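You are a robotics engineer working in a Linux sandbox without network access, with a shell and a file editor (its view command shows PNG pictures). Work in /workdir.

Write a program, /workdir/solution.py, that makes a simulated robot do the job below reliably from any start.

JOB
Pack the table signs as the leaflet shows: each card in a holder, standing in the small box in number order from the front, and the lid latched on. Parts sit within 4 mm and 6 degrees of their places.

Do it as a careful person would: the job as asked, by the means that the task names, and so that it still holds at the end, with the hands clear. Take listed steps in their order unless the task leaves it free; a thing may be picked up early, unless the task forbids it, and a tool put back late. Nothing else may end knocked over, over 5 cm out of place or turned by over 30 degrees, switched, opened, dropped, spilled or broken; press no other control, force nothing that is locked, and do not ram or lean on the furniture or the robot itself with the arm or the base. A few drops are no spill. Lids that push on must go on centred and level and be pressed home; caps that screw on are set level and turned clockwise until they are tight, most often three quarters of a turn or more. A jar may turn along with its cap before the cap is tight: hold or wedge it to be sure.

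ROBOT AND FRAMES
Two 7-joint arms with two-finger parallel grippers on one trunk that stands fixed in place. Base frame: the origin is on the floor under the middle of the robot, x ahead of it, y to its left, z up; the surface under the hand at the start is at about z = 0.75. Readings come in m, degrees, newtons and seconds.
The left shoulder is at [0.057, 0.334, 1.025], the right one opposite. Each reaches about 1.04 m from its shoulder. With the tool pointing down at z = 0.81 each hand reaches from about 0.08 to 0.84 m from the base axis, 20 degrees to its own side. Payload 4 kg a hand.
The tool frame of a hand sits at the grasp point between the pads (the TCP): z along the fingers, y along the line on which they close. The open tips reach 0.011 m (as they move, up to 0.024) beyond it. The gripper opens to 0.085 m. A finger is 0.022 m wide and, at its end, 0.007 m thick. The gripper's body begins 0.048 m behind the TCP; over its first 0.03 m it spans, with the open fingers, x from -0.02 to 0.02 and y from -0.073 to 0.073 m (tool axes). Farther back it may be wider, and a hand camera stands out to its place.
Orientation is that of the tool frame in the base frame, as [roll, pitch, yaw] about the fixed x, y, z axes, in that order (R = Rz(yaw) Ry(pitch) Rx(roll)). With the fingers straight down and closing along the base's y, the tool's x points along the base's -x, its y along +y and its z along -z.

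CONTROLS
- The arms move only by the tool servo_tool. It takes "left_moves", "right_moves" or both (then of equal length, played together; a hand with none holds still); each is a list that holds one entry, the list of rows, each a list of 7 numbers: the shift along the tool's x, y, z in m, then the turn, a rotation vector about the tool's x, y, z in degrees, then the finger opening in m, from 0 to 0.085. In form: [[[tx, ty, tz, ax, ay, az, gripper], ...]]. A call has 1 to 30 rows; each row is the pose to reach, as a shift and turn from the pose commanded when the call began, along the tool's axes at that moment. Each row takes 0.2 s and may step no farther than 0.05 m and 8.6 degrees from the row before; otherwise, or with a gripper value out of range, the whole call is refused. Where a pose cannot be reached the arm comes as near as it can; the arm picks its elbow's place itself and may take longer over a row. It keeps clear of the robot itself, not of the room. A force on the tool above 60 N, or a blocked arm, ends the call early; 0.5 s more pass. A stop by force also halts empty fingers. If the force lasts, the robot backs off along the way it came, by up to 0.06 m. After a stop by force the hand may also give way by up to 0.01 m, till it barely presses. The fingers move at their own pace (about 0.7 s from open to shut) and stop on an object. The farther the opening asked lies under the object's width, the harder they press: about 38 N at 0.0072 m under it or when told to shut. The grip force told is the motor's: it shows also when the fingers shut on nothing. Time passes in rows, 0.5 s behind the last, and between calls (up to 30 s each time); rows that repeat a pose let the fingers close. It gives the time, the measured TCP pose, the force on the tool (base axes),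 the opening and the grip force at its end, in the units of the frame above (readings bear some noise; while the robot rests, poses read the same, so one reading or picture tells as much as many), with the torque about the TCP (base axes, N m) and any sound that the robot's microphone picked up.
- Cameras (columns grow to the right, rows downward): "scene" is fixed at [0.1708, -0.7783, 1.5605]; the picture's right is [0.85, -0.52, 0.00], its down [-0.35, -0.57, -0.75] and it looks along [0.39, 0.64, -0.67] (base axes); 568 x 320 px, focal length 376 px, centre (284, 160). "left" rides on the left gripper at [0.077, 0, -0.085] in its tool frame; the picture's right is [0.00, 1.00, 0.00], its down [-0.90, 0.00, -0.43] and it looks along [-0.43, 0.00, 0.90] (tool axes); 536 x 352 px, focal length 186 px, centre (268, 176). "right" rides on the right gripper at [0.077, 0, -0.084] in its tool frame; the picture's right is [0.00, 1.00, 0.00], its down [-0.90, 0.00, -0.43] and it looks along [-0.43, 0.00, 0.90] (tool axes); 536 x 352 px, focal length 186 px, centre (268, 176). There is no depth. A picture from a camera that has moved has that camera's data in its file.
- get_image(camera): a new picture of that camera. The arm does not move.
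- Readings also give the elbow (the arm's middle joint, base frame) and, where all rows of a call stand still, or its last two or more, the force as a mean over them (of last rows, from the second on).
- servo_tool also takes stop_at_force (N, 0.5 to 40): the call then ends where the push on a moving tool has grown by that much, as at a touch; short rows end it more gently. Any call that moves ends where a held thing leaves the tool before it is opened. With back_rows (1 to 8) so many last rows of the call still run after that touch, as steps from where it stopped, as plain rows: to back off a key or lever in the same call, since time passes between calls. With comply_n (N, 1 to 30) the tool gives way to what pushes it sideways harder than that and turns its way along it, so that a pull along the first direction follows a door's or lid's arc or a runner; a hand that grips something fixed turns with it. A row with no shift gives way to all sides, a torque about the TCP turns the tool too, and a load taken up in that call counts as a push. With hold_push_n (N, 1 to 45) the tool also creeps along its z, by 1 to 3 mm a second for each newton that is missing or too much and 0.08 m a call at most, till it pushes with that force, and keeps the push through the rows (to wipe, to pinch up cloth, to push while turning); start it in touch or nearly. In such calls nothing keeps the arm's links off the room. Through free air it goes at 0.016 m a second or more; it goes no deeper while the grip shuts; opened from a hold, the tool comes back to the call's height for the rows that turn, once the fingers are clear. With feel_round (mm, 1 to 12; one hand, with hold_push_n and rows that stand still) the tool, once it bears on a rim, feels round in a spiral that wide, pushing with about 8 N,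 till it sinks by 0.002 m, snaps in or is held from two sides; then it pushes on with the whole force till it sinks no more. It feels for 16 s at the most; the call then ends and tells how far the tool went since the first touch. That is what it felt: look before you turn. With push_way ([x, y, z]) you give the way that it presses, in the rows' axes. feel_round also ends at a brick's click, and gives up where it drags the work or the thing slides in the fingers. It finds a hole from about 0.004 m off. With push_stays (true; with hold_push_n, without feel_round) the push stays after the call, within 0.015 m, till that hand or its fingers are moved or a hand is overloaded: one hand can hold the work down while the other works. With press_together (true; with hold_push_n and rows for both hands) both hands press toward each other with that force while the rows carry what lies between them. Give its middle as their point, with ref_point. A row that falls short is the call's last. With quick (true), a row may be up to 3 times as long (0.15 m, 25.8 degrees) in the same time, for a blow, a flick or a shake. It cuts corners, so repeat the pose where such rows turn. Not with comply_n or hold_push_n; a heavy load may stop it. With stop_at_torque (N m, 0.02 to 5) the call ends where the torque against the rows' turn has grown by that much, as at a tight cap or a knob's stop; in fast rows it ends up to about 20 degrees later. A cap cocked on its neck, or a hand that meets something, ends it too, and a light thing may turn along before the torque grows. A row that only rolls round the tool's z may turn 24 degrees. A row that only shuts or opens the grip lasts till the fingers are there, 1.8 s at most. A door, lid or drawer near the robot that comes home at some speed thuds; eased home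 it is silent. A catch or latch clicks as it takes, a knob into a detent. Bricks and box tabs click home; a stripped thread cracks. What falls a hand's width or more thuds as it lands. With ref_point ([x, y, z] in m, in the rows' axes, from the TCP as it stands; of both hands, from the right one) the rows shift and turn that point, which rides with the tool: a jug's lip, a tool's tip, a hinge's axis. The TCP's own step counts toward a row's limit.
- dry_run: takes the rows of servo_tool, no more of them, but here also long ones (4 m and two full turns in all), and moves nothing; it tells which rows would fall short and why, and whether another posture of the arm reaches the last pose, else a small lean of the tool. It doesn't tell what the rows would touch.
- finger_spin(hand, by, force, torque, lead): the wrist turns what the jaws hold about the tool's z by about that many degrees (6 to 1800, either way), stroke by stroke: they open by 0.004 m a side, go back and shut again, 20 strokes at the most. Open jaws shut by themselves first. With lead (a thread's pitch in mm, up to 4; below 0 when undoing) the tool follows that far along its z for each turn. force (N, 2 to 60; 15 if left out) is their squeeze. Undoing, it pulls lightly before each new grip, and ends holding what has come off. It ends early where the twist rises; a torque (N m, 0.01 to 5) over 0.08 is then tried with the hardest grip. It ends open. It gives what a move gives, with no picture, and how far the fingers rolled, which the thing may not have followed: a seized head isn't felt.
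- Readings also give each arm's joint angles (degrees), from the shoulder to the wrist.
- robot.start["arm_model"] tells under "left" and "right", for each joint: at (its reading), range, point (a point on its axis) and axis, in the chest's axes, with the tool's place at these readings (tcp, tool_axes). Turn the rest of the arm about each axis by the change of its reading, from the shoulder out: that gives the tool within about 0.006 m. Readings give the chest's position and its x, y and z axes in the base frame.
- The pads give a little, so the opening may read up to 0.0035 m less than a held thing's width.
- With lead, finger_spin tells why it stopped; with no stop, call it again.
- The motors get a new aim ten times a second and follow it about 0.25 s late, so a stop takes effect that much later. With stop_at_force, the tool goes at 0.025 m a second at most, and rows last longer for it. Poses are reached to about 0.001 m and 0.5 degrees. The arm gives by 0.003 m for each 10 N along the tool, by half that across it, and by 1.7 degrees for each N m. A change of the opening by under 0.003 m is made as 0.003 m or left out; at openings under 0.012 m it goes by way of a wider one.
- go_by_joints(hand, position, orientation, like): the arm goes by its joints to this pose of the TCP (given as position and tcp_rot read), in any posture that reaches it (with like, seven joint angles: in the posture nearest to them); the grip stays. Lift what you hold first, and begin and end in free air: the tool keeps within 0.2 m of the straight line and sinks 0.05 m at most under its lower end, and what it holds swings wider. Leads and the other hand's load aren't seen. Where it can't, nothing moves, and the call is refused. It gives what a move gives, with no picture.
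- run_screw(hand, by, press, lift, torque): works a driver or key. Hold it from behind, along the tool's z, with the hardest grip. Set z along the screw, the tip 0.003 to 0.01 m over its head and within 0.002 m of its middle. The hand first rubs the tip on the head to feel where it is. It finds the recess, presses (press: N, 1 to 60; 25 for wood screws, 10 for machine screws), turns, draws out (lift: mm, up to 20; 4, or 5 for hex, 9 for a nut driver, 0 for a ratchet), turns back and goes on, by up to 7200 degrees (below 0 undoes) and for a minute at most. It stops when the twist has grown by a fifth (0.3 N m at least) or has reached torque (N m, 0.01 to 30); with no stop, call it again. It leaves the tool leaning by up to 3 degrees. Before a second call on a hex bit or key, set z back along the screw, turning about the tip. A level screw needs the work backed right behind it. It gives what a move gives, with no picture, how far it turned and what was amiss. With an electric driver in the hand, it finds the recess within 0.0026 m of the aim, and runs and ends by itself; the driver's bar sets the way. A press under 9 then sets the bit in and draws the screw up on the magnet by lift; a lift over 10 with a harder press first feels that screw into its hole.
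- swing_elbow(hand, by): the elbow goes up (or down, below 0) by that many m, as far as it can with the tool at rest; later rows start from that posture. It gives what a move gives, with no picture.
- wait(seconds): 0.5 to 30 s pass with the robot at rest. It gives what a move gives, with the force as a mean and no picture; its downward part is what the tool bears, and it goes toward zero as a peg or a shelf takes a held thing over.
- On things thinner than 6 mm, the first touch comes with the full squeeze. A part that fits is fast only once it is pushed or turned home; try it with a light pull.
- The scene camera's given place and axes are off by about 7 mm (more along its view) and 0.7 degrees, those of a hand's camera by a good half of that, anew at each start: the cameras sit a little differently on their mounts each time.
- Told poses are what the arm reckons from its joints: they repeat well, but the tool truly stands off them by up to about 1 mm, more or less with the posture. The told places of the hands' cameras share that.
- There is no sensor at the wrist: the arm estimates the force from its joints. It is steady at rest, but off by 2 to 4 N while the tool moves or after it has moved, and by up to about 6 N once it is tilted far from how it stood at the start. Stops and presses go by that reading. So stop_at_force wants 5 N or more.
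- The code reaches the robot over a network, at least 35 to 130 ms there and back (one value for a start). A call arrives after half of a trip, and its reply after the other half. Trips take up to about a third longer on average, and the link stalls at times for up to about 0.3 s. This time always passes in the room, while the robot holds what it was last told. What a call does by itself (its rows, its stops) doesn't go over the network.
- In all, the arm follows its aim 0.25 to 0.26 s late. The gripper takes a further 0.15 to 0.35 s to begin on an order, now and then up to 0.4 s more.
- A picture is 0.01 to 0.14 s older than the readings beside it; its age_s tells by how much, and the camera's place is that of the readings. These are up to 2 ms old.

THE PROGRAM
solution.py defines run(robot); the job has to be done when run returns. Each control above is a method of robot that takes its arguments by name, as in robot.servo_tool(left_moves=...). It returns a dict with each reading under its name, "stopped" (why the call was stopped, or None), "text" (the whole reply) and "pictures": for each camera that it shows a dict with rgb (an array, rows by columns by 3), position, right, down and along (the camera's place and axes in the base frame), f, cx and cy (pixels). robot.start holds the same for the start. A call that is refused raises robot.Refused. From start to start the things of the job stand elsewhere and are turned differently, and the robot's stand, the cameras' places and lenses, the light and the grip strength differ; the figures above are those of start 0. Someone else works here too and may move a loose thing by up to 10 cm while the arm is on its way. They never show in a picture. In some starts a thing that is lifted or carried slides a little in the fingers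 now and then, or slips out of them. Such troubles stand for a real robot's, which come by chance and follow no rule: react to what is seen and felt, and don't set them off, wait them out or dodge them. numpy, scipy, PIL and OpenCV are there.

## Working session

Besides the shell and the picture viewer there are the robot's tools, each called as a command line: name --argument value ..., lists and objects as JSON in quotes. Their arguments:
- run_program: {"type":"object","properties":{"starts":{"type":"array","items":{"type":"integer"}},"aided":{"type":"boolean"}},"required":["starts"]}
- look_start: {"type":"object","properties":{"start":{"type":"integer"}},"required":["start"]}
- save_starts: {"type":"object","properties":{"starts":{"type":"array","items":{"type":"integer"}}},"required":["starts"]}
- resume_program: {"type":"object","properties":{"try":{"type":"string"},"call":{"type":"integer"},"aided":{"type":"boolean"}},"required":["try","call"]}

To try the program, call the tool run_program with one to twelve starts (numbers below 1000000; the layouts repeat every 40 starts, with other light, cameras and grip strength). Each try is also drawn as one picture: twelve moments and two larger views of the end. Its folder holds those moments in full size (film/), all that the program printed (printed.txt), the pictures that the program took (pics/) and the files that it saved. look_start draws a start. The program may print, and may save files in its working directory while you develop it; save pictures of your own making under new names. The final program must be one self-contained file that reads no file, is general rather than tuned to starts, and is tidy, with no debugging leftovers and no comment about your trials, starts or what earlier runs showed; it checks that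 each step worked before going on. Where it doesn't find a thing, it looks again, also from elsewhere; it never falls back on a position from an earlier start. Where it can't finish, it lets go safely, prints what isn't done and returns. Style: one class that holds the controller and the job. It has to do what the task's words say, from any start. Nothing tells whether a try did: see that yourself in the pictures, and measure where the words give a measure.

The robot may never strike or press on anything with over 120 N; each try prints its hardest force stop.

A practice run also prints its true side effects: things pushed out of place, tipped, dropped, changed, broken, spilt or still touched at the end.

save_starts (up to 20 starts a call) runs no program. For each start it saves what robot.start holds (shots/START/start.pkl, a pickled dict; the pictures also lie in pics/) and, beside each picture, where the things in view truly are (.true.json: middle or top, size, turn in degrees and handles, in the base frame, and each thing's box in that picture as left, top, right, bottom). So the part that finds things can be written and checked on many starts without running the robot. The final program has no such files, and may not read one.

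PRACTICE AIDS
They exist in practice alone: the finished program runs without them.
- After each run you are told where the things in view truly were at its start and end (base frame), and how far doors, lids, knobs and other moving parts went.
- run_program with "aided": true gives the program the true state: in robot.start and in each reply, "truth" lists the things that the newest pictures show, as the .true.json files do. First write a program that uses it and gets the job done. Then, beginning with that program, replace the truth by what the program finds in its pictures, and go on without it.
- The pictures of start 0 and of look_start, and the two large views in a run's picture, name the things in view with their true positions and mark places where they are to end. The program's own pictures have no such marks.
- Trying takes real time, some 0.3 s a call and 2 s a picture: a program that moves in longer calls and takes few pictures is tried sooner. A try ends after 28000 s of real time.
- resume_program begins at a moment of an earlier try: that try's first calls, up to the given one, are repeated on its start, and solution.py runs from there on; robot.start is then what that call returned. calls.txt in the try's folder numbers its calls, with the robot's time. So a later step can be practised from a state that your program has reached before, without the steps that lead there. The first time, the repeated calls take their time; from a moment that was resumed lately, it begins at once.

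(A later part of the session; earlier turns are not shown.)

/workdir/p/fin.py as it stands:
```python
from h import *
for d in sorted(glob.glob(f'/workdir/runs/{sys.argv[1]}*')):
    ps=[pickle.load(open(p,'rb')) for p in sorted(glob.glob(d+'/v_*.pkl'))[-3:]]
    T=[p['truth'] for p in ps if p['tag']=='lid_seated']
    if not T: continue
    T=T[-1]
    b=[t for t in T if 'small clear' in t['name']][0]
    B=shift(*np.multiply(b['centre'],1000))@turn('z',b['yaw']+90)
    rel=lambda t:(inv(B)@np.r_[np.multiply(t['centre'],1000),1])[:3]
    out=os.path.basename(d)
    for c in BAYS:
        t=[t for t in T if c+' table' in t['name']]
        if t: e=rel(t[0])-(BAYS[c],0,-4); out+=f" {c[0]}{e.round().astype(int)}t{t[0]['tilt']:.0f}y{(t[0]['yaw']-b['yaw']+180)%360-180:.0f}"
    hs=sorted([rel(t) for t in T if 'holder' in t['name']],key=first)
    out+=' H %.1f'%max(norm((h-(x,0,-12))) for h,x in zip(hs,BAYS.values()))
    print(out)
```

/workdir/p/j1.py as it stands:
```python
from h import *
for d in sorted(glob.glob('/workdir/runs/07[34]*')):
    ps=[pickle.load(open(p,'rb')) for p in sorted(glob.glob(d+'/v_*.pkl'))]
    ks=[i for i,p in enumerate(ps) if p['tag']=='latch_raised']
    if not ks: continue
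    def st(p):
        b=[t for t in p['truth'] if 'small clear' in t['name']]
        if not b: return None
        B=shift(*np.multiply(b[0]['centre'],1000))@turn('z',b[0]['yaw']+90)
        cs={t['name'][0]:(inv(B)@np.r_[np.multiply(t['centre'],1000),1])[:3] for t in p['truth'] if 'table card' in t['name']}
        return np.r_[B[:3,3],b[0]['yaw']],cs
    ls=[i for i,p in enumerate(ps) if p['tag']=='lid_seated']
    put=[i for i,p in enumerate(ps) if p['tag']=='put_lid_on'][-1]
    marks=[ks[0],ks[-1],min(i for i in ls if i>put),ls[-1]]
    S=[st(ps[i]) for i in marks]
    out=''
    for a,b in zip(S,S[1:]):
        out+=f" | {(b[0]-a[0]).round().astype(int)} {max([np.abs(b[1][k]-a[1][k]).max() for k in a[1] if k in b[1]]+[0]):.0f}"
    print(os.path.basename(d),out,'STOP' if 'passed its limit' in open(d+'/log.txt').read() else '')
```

run_program --starts '[142,143,144,145,146,147,148,149,150,151]' --aided true

```text
start 142: the program ran to its end; ended at 1501 s after 660 calls; force stops 0; side effects: none; picture: runs/090_start142/film.png
truly, at the start (base frame, m): small clear box middle [0.699, -0.247, 0.797], turned -91.0 degrees; lid with the black handle middle [0.662, -0.536, 0.769], turned 20.0 degrees; acrylic sign holder middle [0.551, 0.027, 0.781], turned -98.0 degrees; red table card middle [0.727, 0.172, 0.791], turned -20.0 degrees; acrylic sign holder middle [0.651, -0.04, 0.781], turned 94.0 degrees; yellow table card middle [0.707, 0.116, 0.791], turned -20.0 degrees; acrylic sign holder middle [0.728, -0.038, 0.781], turned 90.0 degrees; green table card middle [0.737, 0.2, 0.791], turned -20.0 degrees; acrylic sign holder middle [0.884, -0.118, 0.781], turned -95.0 degrees; blue table card middle [0.716, 0.14, 0.791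], turned -20.0 degrees; brown kit box left side middle [0.567, 0.563, 0.751], turned to 0.0 degrees (shut 90.0, open 0.0); brown kit box left back ear middle [0.567, 0.686, 0.751], turned to 0.0 degrees (shut 90.0, open 0.0); right latch of the small box middle [0.696, -0.361, 0.81], turned to 158.0 degrees (shut 0.0, open 158.0); brown kit box left front ear middle [0.567, 0.441, 0.751], turned to -0.0 degrees (shut 90.0, open 0.0); left latch of the small box middle [0.702, -0.134, 0.81], turned to 158.0 degrees (shut 0.0, open 158.0); brown kit box middle [0.69, 0.563, 0.751], turned 0.0 degrees
truly, at the end (base frame, m): small clear box middle [0.699, -0.247, 0.797], turned -91.0 degrees; lid with the black handle middle [0.662, -0.536, 0.769], turned 20.0 degrees; acrylic sign holder middle [0.679, -0.246, 0.785], turned -92.0 degrees; red table card middle [0.637, -0.246, 0.793], turned -91.0 degrees; acrylic sign holder middle [0.761, -0.249, 0.785], turned 89.0 degrees; yellow table card middle [0.678, -0.246, 0.793], turned -92.0 degrees; acrylic sign holder middle [0.637, -0.246, 0.785], turned 89.0 degrees; green table card middle [0.72, -0.248, 0.793], turned -91.0 degrees; acrylic sign holder middle [0.72, -0.248, 0.785], turned -91.0 degrees; blue table card middle [0.717, 0.147, 0.791], turned -19.0 degrees; right latch of the small box middle [0.696, -0.361, 0.81], turned to 157.8 degrees (shut 0.0, open 158.0); brown kit box front wall middle [0.69, 0.44, 0.751], turned to -0.0 degrees (shut 90.0, open 0.0); brown kit box wall top middle [0.69, 0.41, 0.751], turned to -0.0 degrees (shut 90.0, open 0.0); marker pack middle [0.615, 0.285, 0.759], turned -3.0 degrees; brown kit box inner wall middle [0.69, 0.381, 0.751], turned to -0.0 degrees (shut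 90.0, open 0.0)
truly, parts that move: brown kit box left side turns from 90 (shut) to 0 (open) degrees: 0 at the start, 0 to 0 on the way, 0 at the end; brown kit box left back ear turns from 90 (shut) to 0 (open) degrees: 0 at the start, 0 to 0 on the way, 0 at the end; right latch of the small box turns from 0 (shut) to 158 (open) degrees: 158 at the start, 157.8 to 158 on the way, 157.8 at the end; brown kit box left front ear turns from 90 (shut) to 0 (open) degrees: -0 at the start, -0 to -0 on the way, -0 at the end; left latch of the small box turns from 0 (shut) to 158 (open) degrees: 158 at the start, 157.8 to 158 on the way, 157.8 at the end; brown kit box front wall turns from 90 (shut) to 0 (open) degrees: -0 at the start, -0 to -0 on the way, -0 at the end; brown kit box wall top turns from 90 (shut) to 0 (open) degrees: -0 at the start, -0 to -0 on the way, -0 at the end; brown kit box inner wall turns from 90 (shut) to 0 (open) degrees: -0 at the start, -0 to -0 on the way, -0 at the end
  (call 8, picture 0)
Trouble: no hand reaches the holder for the blue card.
  (call 239, picture 54)
Trouble: no hand reaches the holder for the blue card.
  (call 285, picture 61)
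Trouble: no hand reaches the holder for the blue card.
  (call 331, picture 68)
Trouble: no hand reaches the holder for the blue card.
  (call 377, picture 75)
Trouble: no hand reaches the holder for the blue card.
  (call 423, picture 82)
Trouble: no hand reaches the holder for the blue card.
  (call 469, picture 89)
Trouble: no hand reaches the holder for the blue card.
  (call 515, picture 96)
Trouble: no hand reaches the holder for the blue card.
  (call 561, picture 103)
Trouble: no hand reaches the holder for the blue card.
  (call 607, picture 110)
Trouble: no hand reaches the holder for the blue card.
Not done: the blue card is not in its holder, nor what comes after that.
  high touch put_back 17.3 call 655
  MISS park left [ 2.1 -1.4 -1.9 -0.1 -0.4  0.1] [ 440.  490. 1010.   -0.  -10.  -30.] [-80.  36. -83.  98.  33.  71.  22.] call 660
t 1501.2 calls 660 pictures 117

start 143: the program ran to its end; ended at 560 s after 340 calls; force stops 0; side effects: none; picture: runs/090_start143/film.png
truly, at the start (base frame, m): small clear box middle [0.568, -0.044, 0.797], turned -89.0 degrees; lid with the black handle middle [0.594, -0.287, 0.769], turned -94.0 degrees; acrylic sign holder middle [0.473, 0.172, 0.781], turned -87.0 degrees; red table card middle [0.634, 0.391, 0.791], turned 8.0 degrees; acrylic sign holder middle [0.549, 0.173, 0.781], turned -91.0 degrees; yellow table card middle [0.643, 0.331, 0.791], turned 8.0 degrees; acrylic sign holder middle [0.612, 0.197, 0.781], turned -90.0 degrees; green table card middle [0.63, 0.42, 0.791], turned 8.0 degrees; acrylic sign holder middle [0.702, 0.194, 0.781], turned -59.0 degrees; blue table card middle [0.639, 0.357, 0.791], turned 8.0 degrees; right latch of the small box middle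 [0.569, -0.157, 0.81], turned to 158.0 degrees (shut 0.0, open 158.0); left latch of the small box middle [0.566, 0.07, 0.81], turned to 158.0 degrees (shut 0.0, open 158.0); marker pack middle [0.515, 0.485, 0.759], turned -3.0 degrees; card rack middle [0.636, 0.374, 0.76], turned 8.0 degrees; red timer middle [0.665, 0.485, 0.759], turned -95.0 degrees; table sign leaflet middle [0.801, -0.182, 0.895], turned -92.0 degrees
truly, at the end (base frame, m): small clear box middle [0.568, -0.048, 0.797], turned -89.0 degrees; lid with the black handle middle [0.568, -0.047, 0.85], turned -91.0 degrees; acrylic sign holder middle [0.548, -0.049, 0.785], turned -89.0 degrees; red table card middle [0.508, -0.051, 0.793], turned -89.0 degrees; acrylic sign holder middle [0.63, -0.047, 0.785], turned -89.0 degrees; yellow table card middle [0.549, -0.05, 0.793], turned -89.0 degrees; acrylic sign holder middle [0.507, -0.05, 0.785], turned -89.0 degrees; green table card middle [0.59, -0.05, 0.793], turned -89.0 degrees; acrylic sign holder middle [0.589, -0.049, 0.785], turned -89.0 degrees; blue table card middle [0.63, -0.047, 0.793], turned -89.0 degrees; marker pack middle [0.515, 0.485, 0.759], turned -3.0 degrees; brown kit box left front ear middle [0.467, 0.641, 0.751], turned to -0.0 degrees (shut 90.0, open 0.0); brown kit box inner wall middle [0.59, 0.581, 0.751], turned to -0.0 degrees (shut 90.0, open 0.0); brown kit box wall top middle [0.59, 0.61, 0.751], turned to -0.0 degrees (shut 90.0, open 0.0); brown kit box front wall middle [0.59, 0.64, 0.751], turned to -0.0 degrees (shut 90.0, open 0.0); red timer middle [0.665, 0.485, 0.759], turned -95.0 degrees
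truly, parts that move: right latch of the small box turns from 0 (shut) to 158 (open) degrees: 158 at the start, -0 to 158 on the way, -0 at the end; left latch of the small box turns from 0 (shut) to 158 (open) degrees: 158 at the start, -0 to 158 on the way, -0 at the end; brown kit box inner wall turns from 90 (shut) to 0 (open) degrees: -0 at the start, -0 to -0 on the way, -0 at the end; brown kit box left front ear turns from 90 (shut) to 0 (open) degrees: -0 at the start, -0 to -0 on the way, -0 at the end; brown kit box wall top turns from 90 (shut) to 0 (open) degrees: -0 at the start, -0 to -0 on the way, -0 at the end; brown kit box front wall turns from 90 (shut) to 0 (open) degrees: -0 at the start, -0 to -0 on the way, -0 at the end; brown kit box right front ear turns from 90 (shut) to 0 (open) degrees: -0 at the start, -0 to -0 on the way, -0 at the end
  (call 8, picture 0)
Trouble: the holder has been moved.
  (call 43, picture 12)
  thud enter_bay call 66
Trouble: the right hand lost what it held.
  (call 66, picture 20)
  (call 139, picture 40)
The signs are packed and latched in.
t 559.8 calls 340 pictures 101

start 144: the program ran to its end; ended at 488 s after 277 calls; force stops 0; side effects: none; picture: runs/090_start144/film.png
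truly, at the start (base frame, m): small clear box middle [0.662, -0.167, 0.797], turned -88.0 degrees; lid with the black handle middle [0.674, -0.471, 0.769], turned 37.0 degrees; acrylic sign holder middle [0.557, 0.044, 0.781], turned -74.0 degrees; red table card middle [0.681, 0.223, 0.791], turned -11.0 degrees; acrylic sign holder middle [0.645, 0.044, 0.781], turned -81.0 degrees; yellow table card middle [0.67, 0.164, 0.791], turned -11.0 degrees; acrylic sign holder middle [0.727, 0.045, 0.781], turned -87.0 degrees; green table card middle [0.687, 0.253, 0.791], turned -11.0 degrees; acrylic sign holder middle [0.812, 0.036, 0.781], turned -85.0 degrees; blue table card middle [0.675, 0.19, 0.791], turned -11.0 degrees; marker pack middle [0.615, 0.335, 0.759], turned -3.0 degrees; card rack middle [0.678, 0.207, 0.76], turned -11.0 degrees; left latch of the small box middle [0.658, -0.054, 0.81], turned to 158.0 degrees (shut 0.0, open 158.0); right latch of the small box middle [0.667, -0.281, 0.81], turned to 158.0 degrees (shut 0.0, open 158.0); brown kit box left front ear middle [0.567, 0.491, 0.751], turned to -0.0 degrees (shut 90.0, open 0.0); red timer middle [0.765, 0.335, 0.759], turned -95.0 degrees
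truly, at the end (base frame, m): small clear box middle [0.663, -0.168, 0.797], turned -88.0 degrees; lid with the black handle middle [0.663, -0.17, 0.85], turned 92.0 degrees; acrylic sign holder middle [0.642, -0.17, 0.785], turned -88.0 degrees; red table card middle [0.601, -0.17, 0.793], turned -88.0 degrees; acrylic sign holder middle [0.723, -0.167, 0.785], turned -88.0 degrees; yellow table card middle [0.642, -0.171, 0.793], turned -88.0 degrees; acrylic sign holder middle [0.601, -0.17, 0.785], turned -88.0 degrees; green table card middle [0.682, -0.169, 0.793], turned -88.0 degrees; acrylic sign holder middle [0.683, -0.168, 0.785], turned -88.0 degrees; blue table card middle [0.723, -0.166, 0.793], turned -88.0 degrees; brown kit box left front ear middle [0.567, 0.491, 0.751], turned to -0.0 degrees (shut 90.0, open 0.0); brown kit box left side middle [0.567, 0.613, 0.751], turned to 0.0 degrees (shut 90.0, open 0.0); marker pack middle [0.615, 0.335, 0.759], turned -3.0 degrees; right latch of the small box middle [0.666, -0.276, 0.84], turned to -0.0 degrees (shut 0.0, open 158.0); brown kit box front wall middle [0.69, 0.49, 0.751], turned to -0.0 degrees (shut 90.0, open 0.0); brown kit box wall top middle [0.69, 0.46, 0.751], turned to -0.0 degrees (shut 90.0, open 0.0)
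truly, parts that move: left latch of the small box turns from 0 (shut) to 158 (open) degrees: 158 at the start, -0 to 158 on the way, -0 at the end; right latch of the small box turns from 0 (shut) to 158 (open) degrees: 158 at the start, -0 to 158 on the way, -0 at the end; brown kit box left front ear turns from 90 (shut) to 0 (open) degrees: -0 at the start, -0 to -0 on the way, -0 at the end; brown kit box inner wall turns from 90 (shut) to 0 (open) degrees: -0 at the start, -0 to -0 on the way, -0 at the end; brown kit box wall top turns from 90 (shut) to 0 (open) degrees: -0 at the start, -0 to -0 on the way, -0 at the end; brown kit box left side turns from 90 (shut) to 0 (open) degrees: 0 at the start, 0 to 0 on the way, 0 at the end; brown kit box front wall turns from 90 (shut) to 0 (open) degrees: -0 at the start, -0 to -0 on the way, -0 at the end
  (call 8, picture 0)
The signs are packed and latched in.
t 488.4 calls 277 pictures 76

start 145: the program ran to its end; ended at 680 s after 365 calls; force stops 0; side effects: none; picture: runs/090_start145/film.png
truly, at the start (base frame, m): small clear box middle [0.599, -0.182, 0.797], turned -78.0 degrees; lid with the black handle middle [0.615, -0.458, 0.769], turned -105.0 degrees; acrylic sign holder middle [0.516, 0.044, 0.781], turned -86.0 degrees; red table card middle [0.559, 0.223, 0.791], turned 0.0 degrees; acrylic sign holder middle [0.596, 0.048, 0.781], turned -92.0 degrees; yellow table card middle [0.559, 0.163, 0.791], turned 0.0 degrees; acrylic sign holder middle [0.676, 0.059, 0.781], turned -90.0 degrees; green table card middle [0.559, 0.253, 0.791], turned 0.0 degrees; acrylic sign holder middle [0.791, -0.02, 0.781], turned -82.0 degrees; blue table card middle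 [0.559, 0.189, 0.791], turned 0.0 degrees; left latch of the small box middle [0.576, -0.071, 0.81], turned to 158.0 degrees (shut 0.0, open 158.0); right latch of the small box middle [0.621, -0.293, 0.81], turned to 158.0 degrees (shut 0.0, open 158.0); card rack middle [0.559, 0.206, 0.76], turned 0.0 degrees; marker pack middle [0.565, 0.335, 0.759], turned -3.0 degrees
truly, at the end (base frame, m): small clear box middle [0.601, -0.184, 0.797], turned -79.0 degrees; lid with the black handle middle [0.601, -0.185, 0.85], turned -79.0 degrees; acrylic sign holder middle [0.66, -0.172, 0.785], turned -80.0 degrees; red table card middle [0.54, -0.196, 0.793], turned -80.0 degrees; acrylic sign holder middle [0.582, -0.188, 0.785], turned -79.0 degrees; yellow table card middle [0.582, -0.189, 0.793], turned -79.0 degrees; acrylic sign holder middle [0.621, -0.179, 0.785], turned -79.0 degrees; green table card middle [0.62, -0.178, 0.793], turned -79.0 degrees; acrylic sign holder middle [0.54, -0.195, 0.785], turned -79.0 degrees; blue table card middle [0.661, -0.172, 0.793], turned -80.0 degrees; brown kit box left front ear middle [0.517, 0.491, 0.751], turned to -0.0 degrees (shut 90.0, open 0.0); brown kit box left side middle [0.517, 0.613, 0.751], turned to 0.0 degrees (shut 90.0, open 0.0); right latch of the small box middle [0.621, -0.289, 0.84], turned to 0.0 degrees (shut 0.0, open 158.0); marker pack middle [0.565, 0.335, 0.759], turned -3.0 degrees; brown kit box front wall middle [0.64, 0.49, 0.751], turned to -0.0 degrees (shut 90.0, open 0.0); brown kit box wall top middle [0.64, 0.46, 0.751], turned to -0.0 degrees (shut 90.0, open 0.0)
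truly, parts that move: left latch of the small box turns from 0 (shut) to 158 (open) degrees: 158 at the start, -0 to 158 on the way, 0 at the end; right latch of the small box turns from 0 (shut) to 158 (open) degrees: 158 at the start, -0 to 158 on the way, 0 at the end; brown kit box inner wall turns from 90 (shut) to 0 (open) degrees: -0 at the start, -0 to -0 on the way, -0 at the end; brown kit box wall top turns from 90 (shut) to 0 (open) degrees: -0 at the start, -0 to -0 on the way, -0 at the end; brown kit box left front ear turns from 90 (shut) to 0 (open) degrees: -0 at the start, -0 to -0 on the way, -0 at the end; brown kit box left side turns from 90 (shut) to 0 (open) degrees: 0 at the start, 0 to 0 on the way, 0 at the end; brown kit box front wall turns from 90 (shut) to 0 (open) degrees: -0 at the start, -0 to -0 on the way, -0 at the end
  (call 8, picture 0)
Trouble: the right hand lost what it held.
  (call 31, picture 8)
  rescue [122.9 165.5  30.5] [  96.9   14.9 -142.4] left [694.3 -20.7 813.2  -6.7 -14.9  36.7] call 88 picture 26
  (call 106, picture 29)
  rescue [178.8 236.    7.2] [97.4 -0.2 89.7] left [700.8  84.6 791.6   2.6   0.2 -90.3] call 143 picture 42
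  (call 162, picture 45)
The signs are packed and latched in.
t 680.3 calls 365 pictures 106

start 146: the program ran to its end; ended at 796 s after 450 calls; force stops 0; side effects: none; picture: runs/090_start146/film.png
truly, at the start (base frame, m): small clear box middle [0.595, -0.185, 0.797], turned -94.0 degrees; lid with the black handle middle [0.619, -0.502, 0.769], turned 76.0 degrees; acrylic sign holder middle [0.516, 0.04, 0.781], turned -91.0 degrees; red table card middle [0.67, 0.238, 0.791], turned -9.0 degrees; acrylic sign holder middle [0.588, 0.055, 0.781], turned -105.0 degrees; yellow table card middle [0.661, 0.179, 0.791], turned -9.0 degrees; acrylic sign holder middle [0.678, 0.043, 0.781], turned -86.0 degrees; green table card middle [0.675, 0.268, 0.791], turned -9.0 degrees; acrylic sign holder middle [0.842, -0.056, 0.781], turned -62.0 degrees; blue table card middle [0.665, 0.205, 0.791], turned -9.0 degrees; right latch of the small box middle [0.587, -0.299, 0.81], turned to 158.0 degrees (shut 0.0, open 158.0); left latch of the small box middle [0.604, -0.072, 0.81], turned to 158.0 degrees (shut 0.0, open 158.0); card rack middle [0.668, 0.222, 0.76], turned -9.0 degrees; marker pack middle [0.565, 0.335, 0.759], turned -3.0 degrees
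truly, at the end (base frame, m): small clear box middle [0.598, -0.181, 0.797], turned -94.0 degrees; lid with the black handle middle [0.598, -0.18, 0.85], turned 86.0 degrees; acrylic sign holder middle [0.577, -0.178, 0.785], turned -94.0 degrees; red table card middle [0.536, -0.176, 0.793], turned -94.0 degrees; acrylic sign holder middle [0.659, -0.184, 0.785], turned -94.0 degrees; yellow table card middle [0.577, -0.178, 0.793], turned -94.0 degrees; acrylic sign holder middle [0.537, -0.177, 0.785], turned -94.0 degrees; green table card middle [0.618, -0.183, 0.793], turned -94.0 degrees; acrylic sign holder middle [0.618, -0.183, 0.785], turned -94.0 degrees; blue table card middle [0.659, -0.185, 0.793], turned -94.0 degrees; right latch of the small box middle [0.591, -0.288, 0.84], turned to -0.0 degrees (shut 0.0, open 158.0); marker pack middle [0.565, 0.335, 0.759], turned -3.0 degrees; red timer middle [0.715, 0.335, 0.759], turned -95.0 degrees; card rack middle [0.668, 0.225, 0.76], turned -9.0 degrees; table sign leaflet middle [0.841, -0.39, 0.895], turned -88.0 degrees
truly, parts that move: right latch of the small box turns from 0 (shut) to 158 (open) degrees: 158 at the start, -0 to 158 on the way, -0 at the end; left latch of the small box turns from 0 (shut) to 158 (open) degrees: 158 at the start, -0 to 158 on the way, -0 at the end; brown kit box inner wall turns from 90 (shut) to 0 (open) degrees: -0 at the start, -0 to -0 on the way, -0 at the end; brown kit box left front ear turns from 90 (shut) to 0 (open) degrees: -0 at the start, -0 to -0 on the way, -0 at the end; brown kit box wall top turns from 90 (shut) to 0 (open) degrees: -0 at the start, -0 to -0 on the way, -0 at the end; brown kit box front wall turns from 90 (shut) to 0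 (open) degrees: -0 at the start, -0 to -0 on the way, -0 at the end; brown kit box left side turns from 90 (shut) to 0 (open) degrees: 0 at the start, 0 to 0 on the way, 0 at the end
  (call 8, picture 0)
  high touch seat 13.7 call 34
  MISS put_aside right [ 1.7 -0.2  4.9 -0.5  0.3  0.1] [ 647.6 -184.7  930.    -9.6    0.3   86.6] [ -2.  44. -34.  73.  31.  62.  51.] call 38
  high touch put_aside 17.7 call 40
  (call 48, picture 11)
  high touch put_aside 20.6 call 94
  (call 102, picture 27)
Trouble: the left hand lost what it held.
  (call 236, picture 65)
  MISS approach right [ 0.2  0.2 -3.4 -0.1 -0.3 -0. ] [ 618.4 -502.7  784.9   -0.    -0.    76.1] [-46.  75. -76.  73.  72.  82.  52.] call 394
  MISS grasp right [-0.3  0.1  3.2  0.2  0.2  0. ] [ 618.7 -502.3  828.3   -0.1    0.3   76.1] [-46.  72. -77.  71.  69.  84.  54.] call 398
Trouble: the right hand did not get a proper grip.
  (call 398, picture 103)
The signs are packed and latched in.
t 796.1 calls 450 pictures 119

start 147: the program ran to its end; ended at 455 s after 270 calls; force stops 0; side effects: none; picture: runs/090_start147/film.png
truly, at the start (base frame, m): small clear box middle [0.583, -0.199, 0.797], turned -89.0 degrees; lid with the black handle middle [0.562, -0.475, 0.769], turned 72.0 degrees; acrylic sign holder middle [0.467, 0.013, 0.781], turned -97.0 degrees; red table card middle [0.717, 0.219, 0.791], turned 6.0 degrees; acrylic sign holder middle [0.543, 0.05, 0.781], turned -100.0 degrees; yellow table card middle [0.723, 0.16, 0.791], turned 6.0 degrees; acrylic sign holder middle [0.629, 0.044, 0.781], turned -89.0 degrees; green table card middle [0.713, 0.249, 0.791], turned 6.0 degrees; acrylic sign holder middle [0.723, 0.028, 0.781], turned -74.0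 degrees; blue table card middle [0.721, 0.186, 0.791], turned 6.0 degrees; left latch of the small box middle [0.581, -0.085, 0.81], turned to 158.0 degrees (shut 0.0, open 158.0); right latch of the small box middle [0.585, -0.312, 0.81], turned to 158.0 degrees (shut 0.0, open 158.0); brown kit box left front ear middle [0.467, 0.491, 0.751], turned to -0.0 degrees (shut 90.0, open 0.0); brown kit box left side middle [0.467, 0.613, 0.751], turned to 0.0 degrees (shut 90.0, open 0.0); brown kit box left back ear middle [0.467, 0.736, 0.751], turned to 0.0 degrees (shut 90.0, open 0.0); brown kit box front wall middle [0.59, 0.49, 0.751], turned to -0.0 degrees (shut 90.0, open 0.0)
truly, at the end (base frame, m): small clear box middle [0.585, -0.2, 0.797], turned -90.0 degrees; lid with the black handle middle [0.585, -0.198, 0.85], turned 90.0 degrees; acrylic sign holder middle [0.569, -0.199, 0.789], turned -92.0 degrees; red table card middle [0.523, -0.198, 0.793], turned -91.0 degrees; acrylic sign holder middle [0.65, -0.199, 0.789], turned -87.0 degrees; yellow table card middle [0.572, -0.198, 0.797], turned -92.0 degrees; acrylic sign holder middle [0.523, -0.199, 0.785], turned -91.0 degrees; green table card middle [0.61, -0.2, 0.797], turned -90.0 degrees; acrylic sign holder middle [0.608, -0.201, 0.789], turned -90.0 degrees; blue table card middle [0.653, -0.198, 0.797], turned -87.0 degrees; right latch of the small box middle [0.584, -0.307, 0.84], turned to 0.0 degrees (shut 0.0, open 158.0); brown kit box front wall middle [0.59, 0.49, 0.751], turned to -0.0 degrees (shut 90.0, open 0.0); marker pack middle [0.515, 0.335, 0.759], turned -3.0 degrees; brown kit box inner wall middle [0.59, 0.431, 0.751], turned to -0.0 degrees (shut 90.0, open 0.0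); brown kit box middle [0.59, 0.613, 0.751], turned 0.0 degrees; brown kit box left back ear middle [0.467, 0.736, 0.751], turned to 0.0 degrees (shut 90.0, open 0.0)
truly, parts that move: left latch of the small box turns from 0 (shut) to 158 (open) degrees: 158 at the start, -0 to 158 on the way, 0 at the end; right latch of the small box turns from 0 (shut) to 158 (open) degrees: 158 at the start, -0 to 158 on the way, 0 at the end; brown kit box left front ear turns from 90 (shut) to 0 (open) degrees: -0 at the start, -0 to -0 on the way, -0 at the end; brown kit box left side turns from 90 (shut) to 0 (open) degrees: 0 at the start, 0 to 0 on the way, 0 at the end; brown kit box left back ear turns from 90 (shut) to 0 (open) degrees: 0 at the start, 0 to 0 on the way, 0 at the end; brown kit box front wall turns from 90 (shut) to 0 (open) degrees: -0 at the start, -0 to -0 on the way, -0 at the end; brown kit box wall top turns from 90 (shut) to 0 (open) degrees: -0 at the start, -0 to -0 on the way, -0 at the end; brown kit box inner wall turns from 90 (shut) to 0 (open) degrees: -0 at the start, -0 to -0 on the way, -0 at the end
  (call 8, picture 0)
The signs are packed and latched in.
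t 455.1 calls 270 pictures 76

start 148: the program ran to its end; ended at 486 s after 272 calls; force stops 0; side effects: none; picture: runs/090_start148/film.png
truly, at the start (base frame, m): small clear box middle [0.621, -0.169, 0.797], turned -97.0 degrees; lid with the black handle middle [0.6, -0.433, 0.769], turned -179.0 degrees; acrylic sign holder middle [0.489, 0.063, 0.781], turned -90.0 degrees; red table card middle [0.655, 0.27, 0.791], turned -13.0 degrees; acrylic sign holder middle [0.6, 0.056, 0.781], turned -84.0 degrees; yellow table card middle [0.642, 0.211, 0.791], turned -13.0 degrees; acrylic sign holder middle [0.669, 0.063, 0.781], turned -95.0 degrees; green table card middle [0.662, 0.299, 0.791], turned -13.0 degrees; acrylic sign holder middle [0.854, 0.038, 0.781], turned -78.0 degrees; blue table card middle [0.648, 0.237, 0.791], turned -13.0 degrees; right latch of the small box middle [0.607, -0.282, 0.81], turned to 158.0 degrees (shut 0.0, open 158.0); left latch of the small box middle [0.635, -0.057, 0.81], turned to 158.0 degrees (shut 0.0, open 158.0); card rack middle [0.651, 0.253, 0.76], turned -13.0 degrees; marker pack middle [0.565, 0.385, 0.759], turned -3.0 degrees
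truly, at the end (base frame, m): small clear box middle [0.627, -0.168, 0.797], turned -97.0 degrees; lid with the black handle middle [0.625, -0.168, 0.85], turned -97.0 degrees; acrylic sign holder middle [0.607, -0.167, 0.785], turned -97.0 degrees; red table card middle [0.56, -0.159, 0.797], turned -95.0 degrees; acrylic sign holder middle [0.688, -0.176, 0.785], turned -97.0 degrees; yellow table card middle [0.607, -0.167, 0.793], turned -97.0 degrees; acrylic sign holder middle [0.563, -0.159, 0.789], turned -95.0 degrees; green table card middle [0.648, -0.171, 0.793], turned -97.0 degrees; acrylic sign holder middle [0.648, -0.172, 0.785], turned -97.0 degrees; blue table card middle [0.688, -0.176, 0.793], turned -97.0 degrees; brown kit box left front ear middle [0.517, 0.541, 0.751], turned to -0.0 degrees (shut 90.0, open 0.0); marker pack middle [0.565, 0.385, 0.759], turned -3.0 degrees; brown kit box left side middle [0.517, 0.663, 0.751], turned to 0.0 degrees (shut 90.0, open 0.0); right latch of the small box middle [0.615, -0.274, 0.84], turned to 0.0 degrees (shut 0.0, open 158.0); brown kit box inner wall middle [0.64, 0.481, 0.751], turned to -0.0 degrees (shut 90.0, open 0.0); brown kit box wall top middle [0.64, 0.51, 0.751], turned to -0.0 degrees (shut 90.0, open 0.0)
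truly, parts that move: right latch of the small box turns from 0 (shut) to 158 (open) degrees: 158 at the start, -0 to 158 on the way, 0 at the end; left latch of the small box turns from 0 (shut) to 158 (open) degrees: 158 at the start, -0 to 158 on the way, -0 at the end; brown kit box inner wall turns from 90 (shut) to 0 (open) degrees: -0 at the start, -0 to -0 on the way, -0 at the end; brown kit box left front ear turns from 90 (shut) to 0 (open) degrees: -0 at the start, -0 to -0 on the way, -0 at the end; brown kit box left side turns from 90 (shut) to 0 (open) degrees: 0 at the start, 0 to 0 on the way, 0 at the end; brown kit box wall top turns from 90 (shut) to 0 (open) degrees: -0 at the start, -0 to -0 on the way, -0 at the end; brown kit box front wall turns from 90 (shut) to 0 (open) degrees: -0 at the start, -0 to -0 on the way, -0 at the end
  (call 8, picture 0)
The signs are packed and latched in.
t 485.8 calls 272 pictures 76

start 149: the program ran to its end; ended at 449 s after 268 calls; force stops 0; side effects: none; picture: runs/090_start149/film.png
truly, at the start (base frame, m): small clear box middle [0.525, -0.091, 0.797], turned -90.0 degrees; lid with the black handle middle [0.505, -0.345, 0.769], turned 77.0 degrees; acrylic sign holder middle [0.426, 0.125, 0.781], turned -86.0 degrees; red table card middle [0.483, 0.317, 0.791], turned -14.0 degrees; acrylic sign holder middle [0.486, 0.121, 0.781], turned -87.0 degrees; yellow table card middle [0.469, 0.259, 0.791], turned -14.0 degrees; acrylic sign holder middle [0.566, 0.125, 0.781], turned -82.0 degrees; green table card middle [0.49, 0.346, 0.791], turned -14.0 degrees; acrylic sign holder middle [0.668, 0.113, 0.781], turned -85.0 degrees; blue table card middle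 [0.475, 0.284, 0.791], turned -14.0 degrees; card rack middle [0.479, 0.301, 0.76], turned -14.0 degrees; right latch of the small box middle [0.525, -0.205, 0.81], turned to 158.0 degrees (shut 0.0, open 158.0); marker pack middle [0.465, 0.435, 0.759], turned -3.0 degrees; left latch of the small box middle [0.525, 0.022, 0.81], turned to 158.0 degrees (shut 0.0, open 158.0); red timer middle [0.615, 0.435, 0.759], turned -95.0 degrees; brown kit box inner wall middle [0.54, 0.531, 0.751], turned to -0.0 degrees (shut 90.0, open 0.0)
truly, at the end (base frame, m): small clear box middle [0.526, -0.093, 0.797], turned -90.0 degrees; lid with the black handle middle [0.526, -0.095, 0.85], turned 90.0 degrees; acrylic sign holder middle [0.506, -0.093, 0.785], turned -90.0 degrees; red table card middle [0.465, -0.093, 0.793], turned -90.0 degrees; acrylic sign holder middle [0.588, -0.094, 0.785], turned -90.0 degrees; yellow table card middle [0.506, -0.093, 0.793], turned -90.0 degrees; acrylic sign holder middle [0.465, -0.093, 0.785], turned -90.0 degrees; green table card middle [0.547, -0.095, 0.793], turned -91.0 degrees; acrylic sign holder middle [0.547, -0.094, 0.785], turned -91.0 degrees; blue table card middle [0.588, -0.094, 0.793], turned -90.0 degrees; marker pack middle [0.465, 0.435, 0.759], turned -3.0 degrees; brown kit box left front ear middle [0.417, 0.591, 0.751], turned to -0.0 degrees (shut 90.0, open 0.0); brown kit box inner wall middle [0.54, 0.531, 0.751], turned to -0.0 degrees (shut 90.0, open 0.0); brown kit box wall top middle [0.54, 0.56, 0.751], turned to -0.0 degrees (shut 90.0, open 0.0); brown kit box front wall middle [0.54, 0.59, 0.751], turned to -0.0 degrees (shut 90.0, open 0.0); red timer middle [0.615, 0.435, 0.759], turned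 -95.0 degrees
truly, parts that move: right latch of the small box turns from 0 (shut) to 158 (open) degrees: 158 at the start, -0 to 158 on the way, 0 at the end; left latch of the small box turns from 0 (shut) to 158 (open) degrees: 158 at the start, -0 to 158 on the way, 0 at the end; brown kit box inner wall turns from 90 (shut) to 0 (open) degrees: -0 at the start, -0 to -0 on the way, -0 at the end; brown kit box left front ear turns from 90 (shut) to 0 (open) degrees: -0 at the start, -0 to -0 on the way, -0 at the end; brown kit box wall top turns from 90 (shut) to 0 (open) degrees: -0 at the start, -0 to -0 on the way, -0 at the end; brown kit box front wall turns from 90 (shut) to 0 (open) degrees: -0 at the start, -0 to -0 on the way, -0 at the end
  (call 8, picture 0)
The signs are packed and latched in.
t 449.4 calls 268 pictures 76

start 150: the program ran to its end; ended at 659 s after 380 calls; force stops 0; side effects: none; picture: runs/090_start150/film.png
truly, at the start (base frame, m): small clear box middle [0.595, -0.229, 0.797], turned -88.0 degrees; lid with the black handle middle [0.562, -0.499, 0.769], turned -19.0 degrees; acrylic sign holder middle [0.463, 0.015, 0.781], turned -69.0 degrees; red table card middle [0.615, 0.184, 0.791], turned 0.0 degrees; acrylic sign holder middle [0.55, 0.006, 0.781], turned -90.0 degrees; yellow table card middle [0.615, 0.124, 0.791], turned 0.0 degrees; acrylic sign holder middle [0.614, -0.009, 0.781], turned -90.0 degrees; green table card middle [0.615, 0.214, 0.791], turned 0.0 degrees; acrylic sign holder middle [0.692, -0.009, 0.781], turned 105.0 degrees; blue table card middle [0.615, 0.15, 0.791], turned 0.0 degrees; brown kit box left side middle [0.467, 0.563, 0.751], turned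 to 0.0 degrees (shut 90.0, open 0.0); brown kit box left back ear middle [0.467, 0.686, 0.751], turned to 0.0 degrees (shut 90.0, open 0.0); brown kit box middle [0.59, 0.563, 0.751], turned 0.0 degrees; left latch of the small box middle [0.59, -0.116, 0.81], turned to 158.0 degrees (shut 0.0, open 158.0); brown kit box back wall middle [0.59, 0.687, 0.751], turned to -0.0 degrees (shut 90.0, open 0.0); brown kit box left front ear middle [0.467, 0.441, 0.751], turned to -0.0 degrees (shut 90.0, open 0.0)
truly, at the end (base frame, m): small clear box middle [0.596, -0.229, 0.797], turned -88.0 degrees; lid with the black handle middle [0.595, -0.229, 0.85], turned 92.0 degrees; acrylic sign holder middle [0.575, -0.23, 0.785], turned -88.0 degrees; red table card middle [0.535, -0.233, 0.793], turned -88.0 degrees; acrylic sign holder middle [0.657, -0.228, 0.785], turned -88.0 degrees; yellow table card middle [0.575, -0.229, 0.793], turned -88.0 degrees; acrylic sign holder middle [0.535, -0.232, 0.785], turned -88.0 degrees; green table card middle [0.616, -0.229, 0.793], turned -88.0 degrees; acrylic sign holder middle [0.616, -0.228, 0.785], turned 92.0 degrees; blue table card middle [0.656, -0.229, 0.793], turned -88.0 degrees; brown kit box left front ear middle [0.467, 0.441, 0.751], turned to -0.0 degrees (shut 90.0, open 0.0); brown kit box left side middle [0.467, 0.563, 0.751], turned to 0.0 degrees (shut 90.0, open 0.0); right latch of the small box middle [0.6, -0.337, 0.84], turned to -0.0 degrees (shut 0.0, open 158.0); brown kit box front wall middle [0.59, 0.44, 0.751], turned to -0.0 degrees (shut 90.0, open 0.0); brown kit box middle [0.59, 0.563, 0.751], turned 0.0 degrees; brown kit box wall top middle [0.59, 0.41, 0.751], turned to -0.0 degrees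 (shut 90.0, open 0.0)
truly, parts that move: brown kit box left side turns from 90 (shut) to 0 (open) degrees: 0 at the start, 0 to 0 on the way, 0 at the end; brown kit box left back ear turns from 90 (shut) to 0 (open) degrees: 0 at the start, 0 to 0 on the way, 0 at the end; left latch of the small box turns from 0 (shut) to 158 (open) degrees: 158 at the start, -0 to 158 on the way, 0 at the end; brown kit box back wall turns from 90 (shut) to 0 (open) degrees: -0 at the start, -0 to -0 on the way, -0 at the end; brown kit box left front ear turns from 90 (shut) to 0 (open) degrees: -0 at the start, -0 to -0 on the way, -0 at the end; brown kit box front wall turns from 90 (shut) to 0 (open) degrees: -0 at the start, -0 to -0 on the way, -0 at the end; brown kit box wall top turns from 90 (shut) to 0 (open) degrees: -0 at the start, -0 to -0 on the way, -0 at the end; brown kit box inner wall turns from 90 (shut) to 0 (open) degrees: -0 at the start, -0 to -0 on the way, -0 at the end
  (call 8, picture 0)
The yellow card met the edge of its holder.
  thud measure_card call 144
Trouble: the left hand lost what it held.
  (call 144, picture 38)
The signs are packed and latched in.
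t 659.2 calls 380 pictures 94

start 151: the program ran to its end; ended at 774 s after 413 calls; force stops 0; side effects: none; picture: runs/090_start151/film.png
truly, at the start (base frame, m): small clear box middle [0.577, -0.13, 0.797], turned -87.0 degrees; lid with the black handle middle [0.578, -0.424, 0.769], turned -119.0 degrees; acrylic sign holder middle [0.467, 0.145, 0.781], turned -82.0 degrees; red table card middle [0.567, 0.328, 0.791], turned -10.0 degrees; acrylic sign holder middle [0.531, 0.092, 0.781], turned -90.0 degrees; yellow table card middle [0.556, 0.269, 0.791], turned -10.0 degrees; acrylic sign holder middle [0.596, 0.141, 0.781], turned -84.0 degrees; green table card middle [0.572, 0.358, 0.791], turned -10.0 degrees; acrylic sign holder middle [0.736, 0.083, 0.781], turned -26.0 degrees; blue table card middle [0.561, 0.295, 0.791], turned -10.0 degrees; left latch of the small box middle [0.571, -0.017, 0.81], turned to 158.0 degrees (shut 0.0, open 158.0); right latch of the small box middle [0.583, -0.244, 0.81], turned to 158.0 degrees (shut 0.0, open 158.0); card rack middle [0.564, 0.312, 0.76], turned -10.0 degrees; marker pack middle [0.515, 0.435, 0.759], turned -3.0 degrees; table sign leaflet middle [0.809, -0.29, 0.895], turned -90.0 degrees
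truly, at the end (base frame, m): small clear box middle [0.577, -0.132, 0.797], turned -87.0 degrees; lid with the black handle middle [0.577, -0.133, 0.85], turned -87.0 degrees; acrylic sign holder middle [0.516, -0.136, 0.785], turned -87.0 degrees; red table card middle [0.516, -0.135, 0.793], turned -87.0 degrees; acrylic sign holder middle [0.638, -0.13, 0.785], turned -88.0 degrees; yellow table card middle [0.557, -0.135, 0.793], turned -87.0 degrees; acrylic sign holder middle [0.597, -0.133, 0.785], turned 93.0 degrees; green table card middle [0.597, -0.133, 0.793], turned -87.0 degrees; acrylic sign holder middle [0.557, -0.134, 0.785], turned 93.0 degrees; blue table card middle [0.638, -0.131, 0.793], turned 92.0 degrees; marker pack middle [0.515, 0.435, 0.759], turned -3.0 degrees; brown kit box left front ear middle [0.467, 0.591, 0.751], turned to -0.0 degrees (shut 90.0, open 0.0); brown kit box inner wall middle [0.59, 0.531, 0.751], turned to -0.0 degrees (shut 90.0, open 0.0); brown kit box wall top middle [0.59, 0.56, 0.751], turned to -0.0 degrees (shut 90.0, open 0.0); brown kit box front wall middle [0.59, 0.59, 0.751], turned to -0.0 degrees (shut 90.0, open 0.0); card rack middle [0.565, 0.321, 0.76], turned -9.0 degrees
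truly, parts that move: left latch of the small box turns from 0 (shut) to 158 (open) degrees: 158 at the start, -0 to 158 on the way, 0 at the end; right latch of the small box turns from 0 (shut) to 158 (open) degrees: 158 at the start, -0 to 158 on the way, 0 at the end; brown kit box inner wall turns from 90 (shut) to 0 (open) degrees: -0 at the start, -0 to -0 on the way, -0 at the end; brown kit box left front ear turns from 90 (shut) to 0 (open) degrees: -0 at the start, -0 to -0 on the way, -0 at the end; brown kit box wall top turns from 90 (shut) to 0 (open) degrees: -0 at the start, -0 to -0 on the way, -0 at the end; brown kit box front wall turns from 90 (shut) to 0 (open) degrees: -0 at the start, -0 to -0 on the way, -0 at the end; brown kit box left side turns from 90 (shut) to 0 (open) degrees: 0 at the start, 0 to 0 on the way, 0 at the end
  (call 8, picture 0)
Trouble: the right hand lost what it held.
  (call 50, picture 13)
  rescue [-64.  233.4  10.9] [ 96.3   1.3 -85.8] left [525.9  99.4 794.6  -6.3  -1.3  94.1] call 108 picture 31
  (call 128, picture 34)
  thud insert_card call 244
Trouble: the left hand lost what it held.
  (call 244, picture 69)
The signs are packed and latched in.
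t 774.4 calls 413 pictures 109
```

```bash
cd /workdir; for s in 147 148 146 143; do echo == $s; grep -h "push\|shut_latches" runs/090_start$s/log.txt | cut -c1-150; done; cd p; python fin.py 090; sed -i "s/07\[34\]\*/'+sys.argv[1]+'*/" j1.py; python j1.py 090
```

```text
== 147
    call 254 t 425.3 shut_latches ['heard: click, click'] 
    push 254 [ -2.5  11.2   1.  110.3  94.4] [  -1.2  -13.9    0.  -112.1   93.2]
== 148
    push 255 [ -4.4  14.1  -0.8 113.6  93.3] [  -4.9  -12.3   -1.3 -113.6   93.4]
    call 256 t 455.6 shut_latches ['heard: click, click'] 
    push 256 [ -3.1  17.1  -0.7 111.9  93.2] [  -4.9  -14.7    0.2 -110.8   93.6]
== 146
    call 434 t 765.4 shut_latches ['heard: click, click'] 
    push 434 [ -3.4  16.2  -1.8 112.4  93.7] [   0.1  -16.9    0.7 -111.4   92.7]
== 143
    call 323 t 531.6 shut_latches ['heard: click'] 
    push 323 [ -3.3  19.3   3.8 112.9  92.6] [  -3.9  -11.3    1.6 -112.7   93.4]
    call 324 t 532.5 shut_latches ['heard: click'] 
    push 324 [ -2.3  22.5   4.5 112.3  92.5] [  -3.1  -16.5    0.4 -111.2   93.9]
    push 325 [ -1.1   0.3   4.9 147.   94.4] [  -0.4    0.1   -1.8 -146.8   93.6]
090_start143 r[ 1 -2  0]t0y0 y[ 1 -2  0]t0y0 g[ 1 -2  0]t0y0 b[1 0 0]t0y0 H 1.4
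090_start144 r[-1  0  0]t0y0 y[-1 -2  0]t0y0 g[-2 -2  0]t0y0 b[-1  0  0]t0y0 H 1.9
090_start145 r[-1  0  0]t0y-1 y[ 1 -1  0]t0y0 g[-1  2  0]t0y0 b[0 0 0]t0y-1 H 1.4
090_start146 r[-1  1  0]t0y0 y[-1  2  0]t0y0 g[ 0 -1  0]t0y0 b[0 0 0]t0y0 H 1.7
090_start147 r[0 2 0]t0y-1 y[8 2 4]t15y-2 g[4 0 4]t16y0 b[6 2 4]t18y3 H 6.1
090_start148 r[-6  1  4]t17y2 y[ 1 -1  0]t0y0 g[1 0 0]t0y0 b[ 0 -1  0]t0y0 H 5.2
090_start149 r[0 0 0]t0y0 y[0 0 0]t0y0 g[ 0 -2  0]t0y-1 b[ 0 -1  0]t0y0 H 1.1
090_start150 r[ 0 -2  0]t0y0 y[0 1 0]t0y0 g[-1 -1  0]t0y0 b[-2 -2  0]t0y0 H 1.2
090_start151 r[0 0 0]t0y0 y[ 0 -2  0]t0y0 g[-1 -2  0]t0y0 b[-1 -2  0]t0y179 H 2.1
090_start143  | [ 0  0  0 -1] 1 | [ 0 -1  0  1] 3 | [ 0 -3  0  0] 1 
090_start144  | [0 1 0 0] 1 | [0 0 0 0] 0 | [ 1 -1  0  0] 5 
090_start145  | [0 0 0 0] 1 | [0 0 0 0] 0 | [ 2 -2  0 -1] 2 
090_start146  | [0 1 0 0] 1 | [0 0 0 0] 0 | [ 1 -1  0  0] 2 
090_start147  | [0 0 0 0] 1 | [ 0 -2  0 -1] 9 | [2 1 0 0] 1 
090_start148  | [0 0 0 0] 1 | [4 0 0 0] 6 | [1 1 0 0] 1 
090_start149  | [0 0 0 0] 0 | [0 0 0 0] 0 | [ 1 -2  0  0] 1 
090_start150  | [0 0 0 0] 1 | [0 0 0 0] 0 | [1 0 0 0] 4 
090_start151  | [0 0 0 0] 1 | [0 0 0 0] 0 | [ 0 -2  0  0] 3 
```

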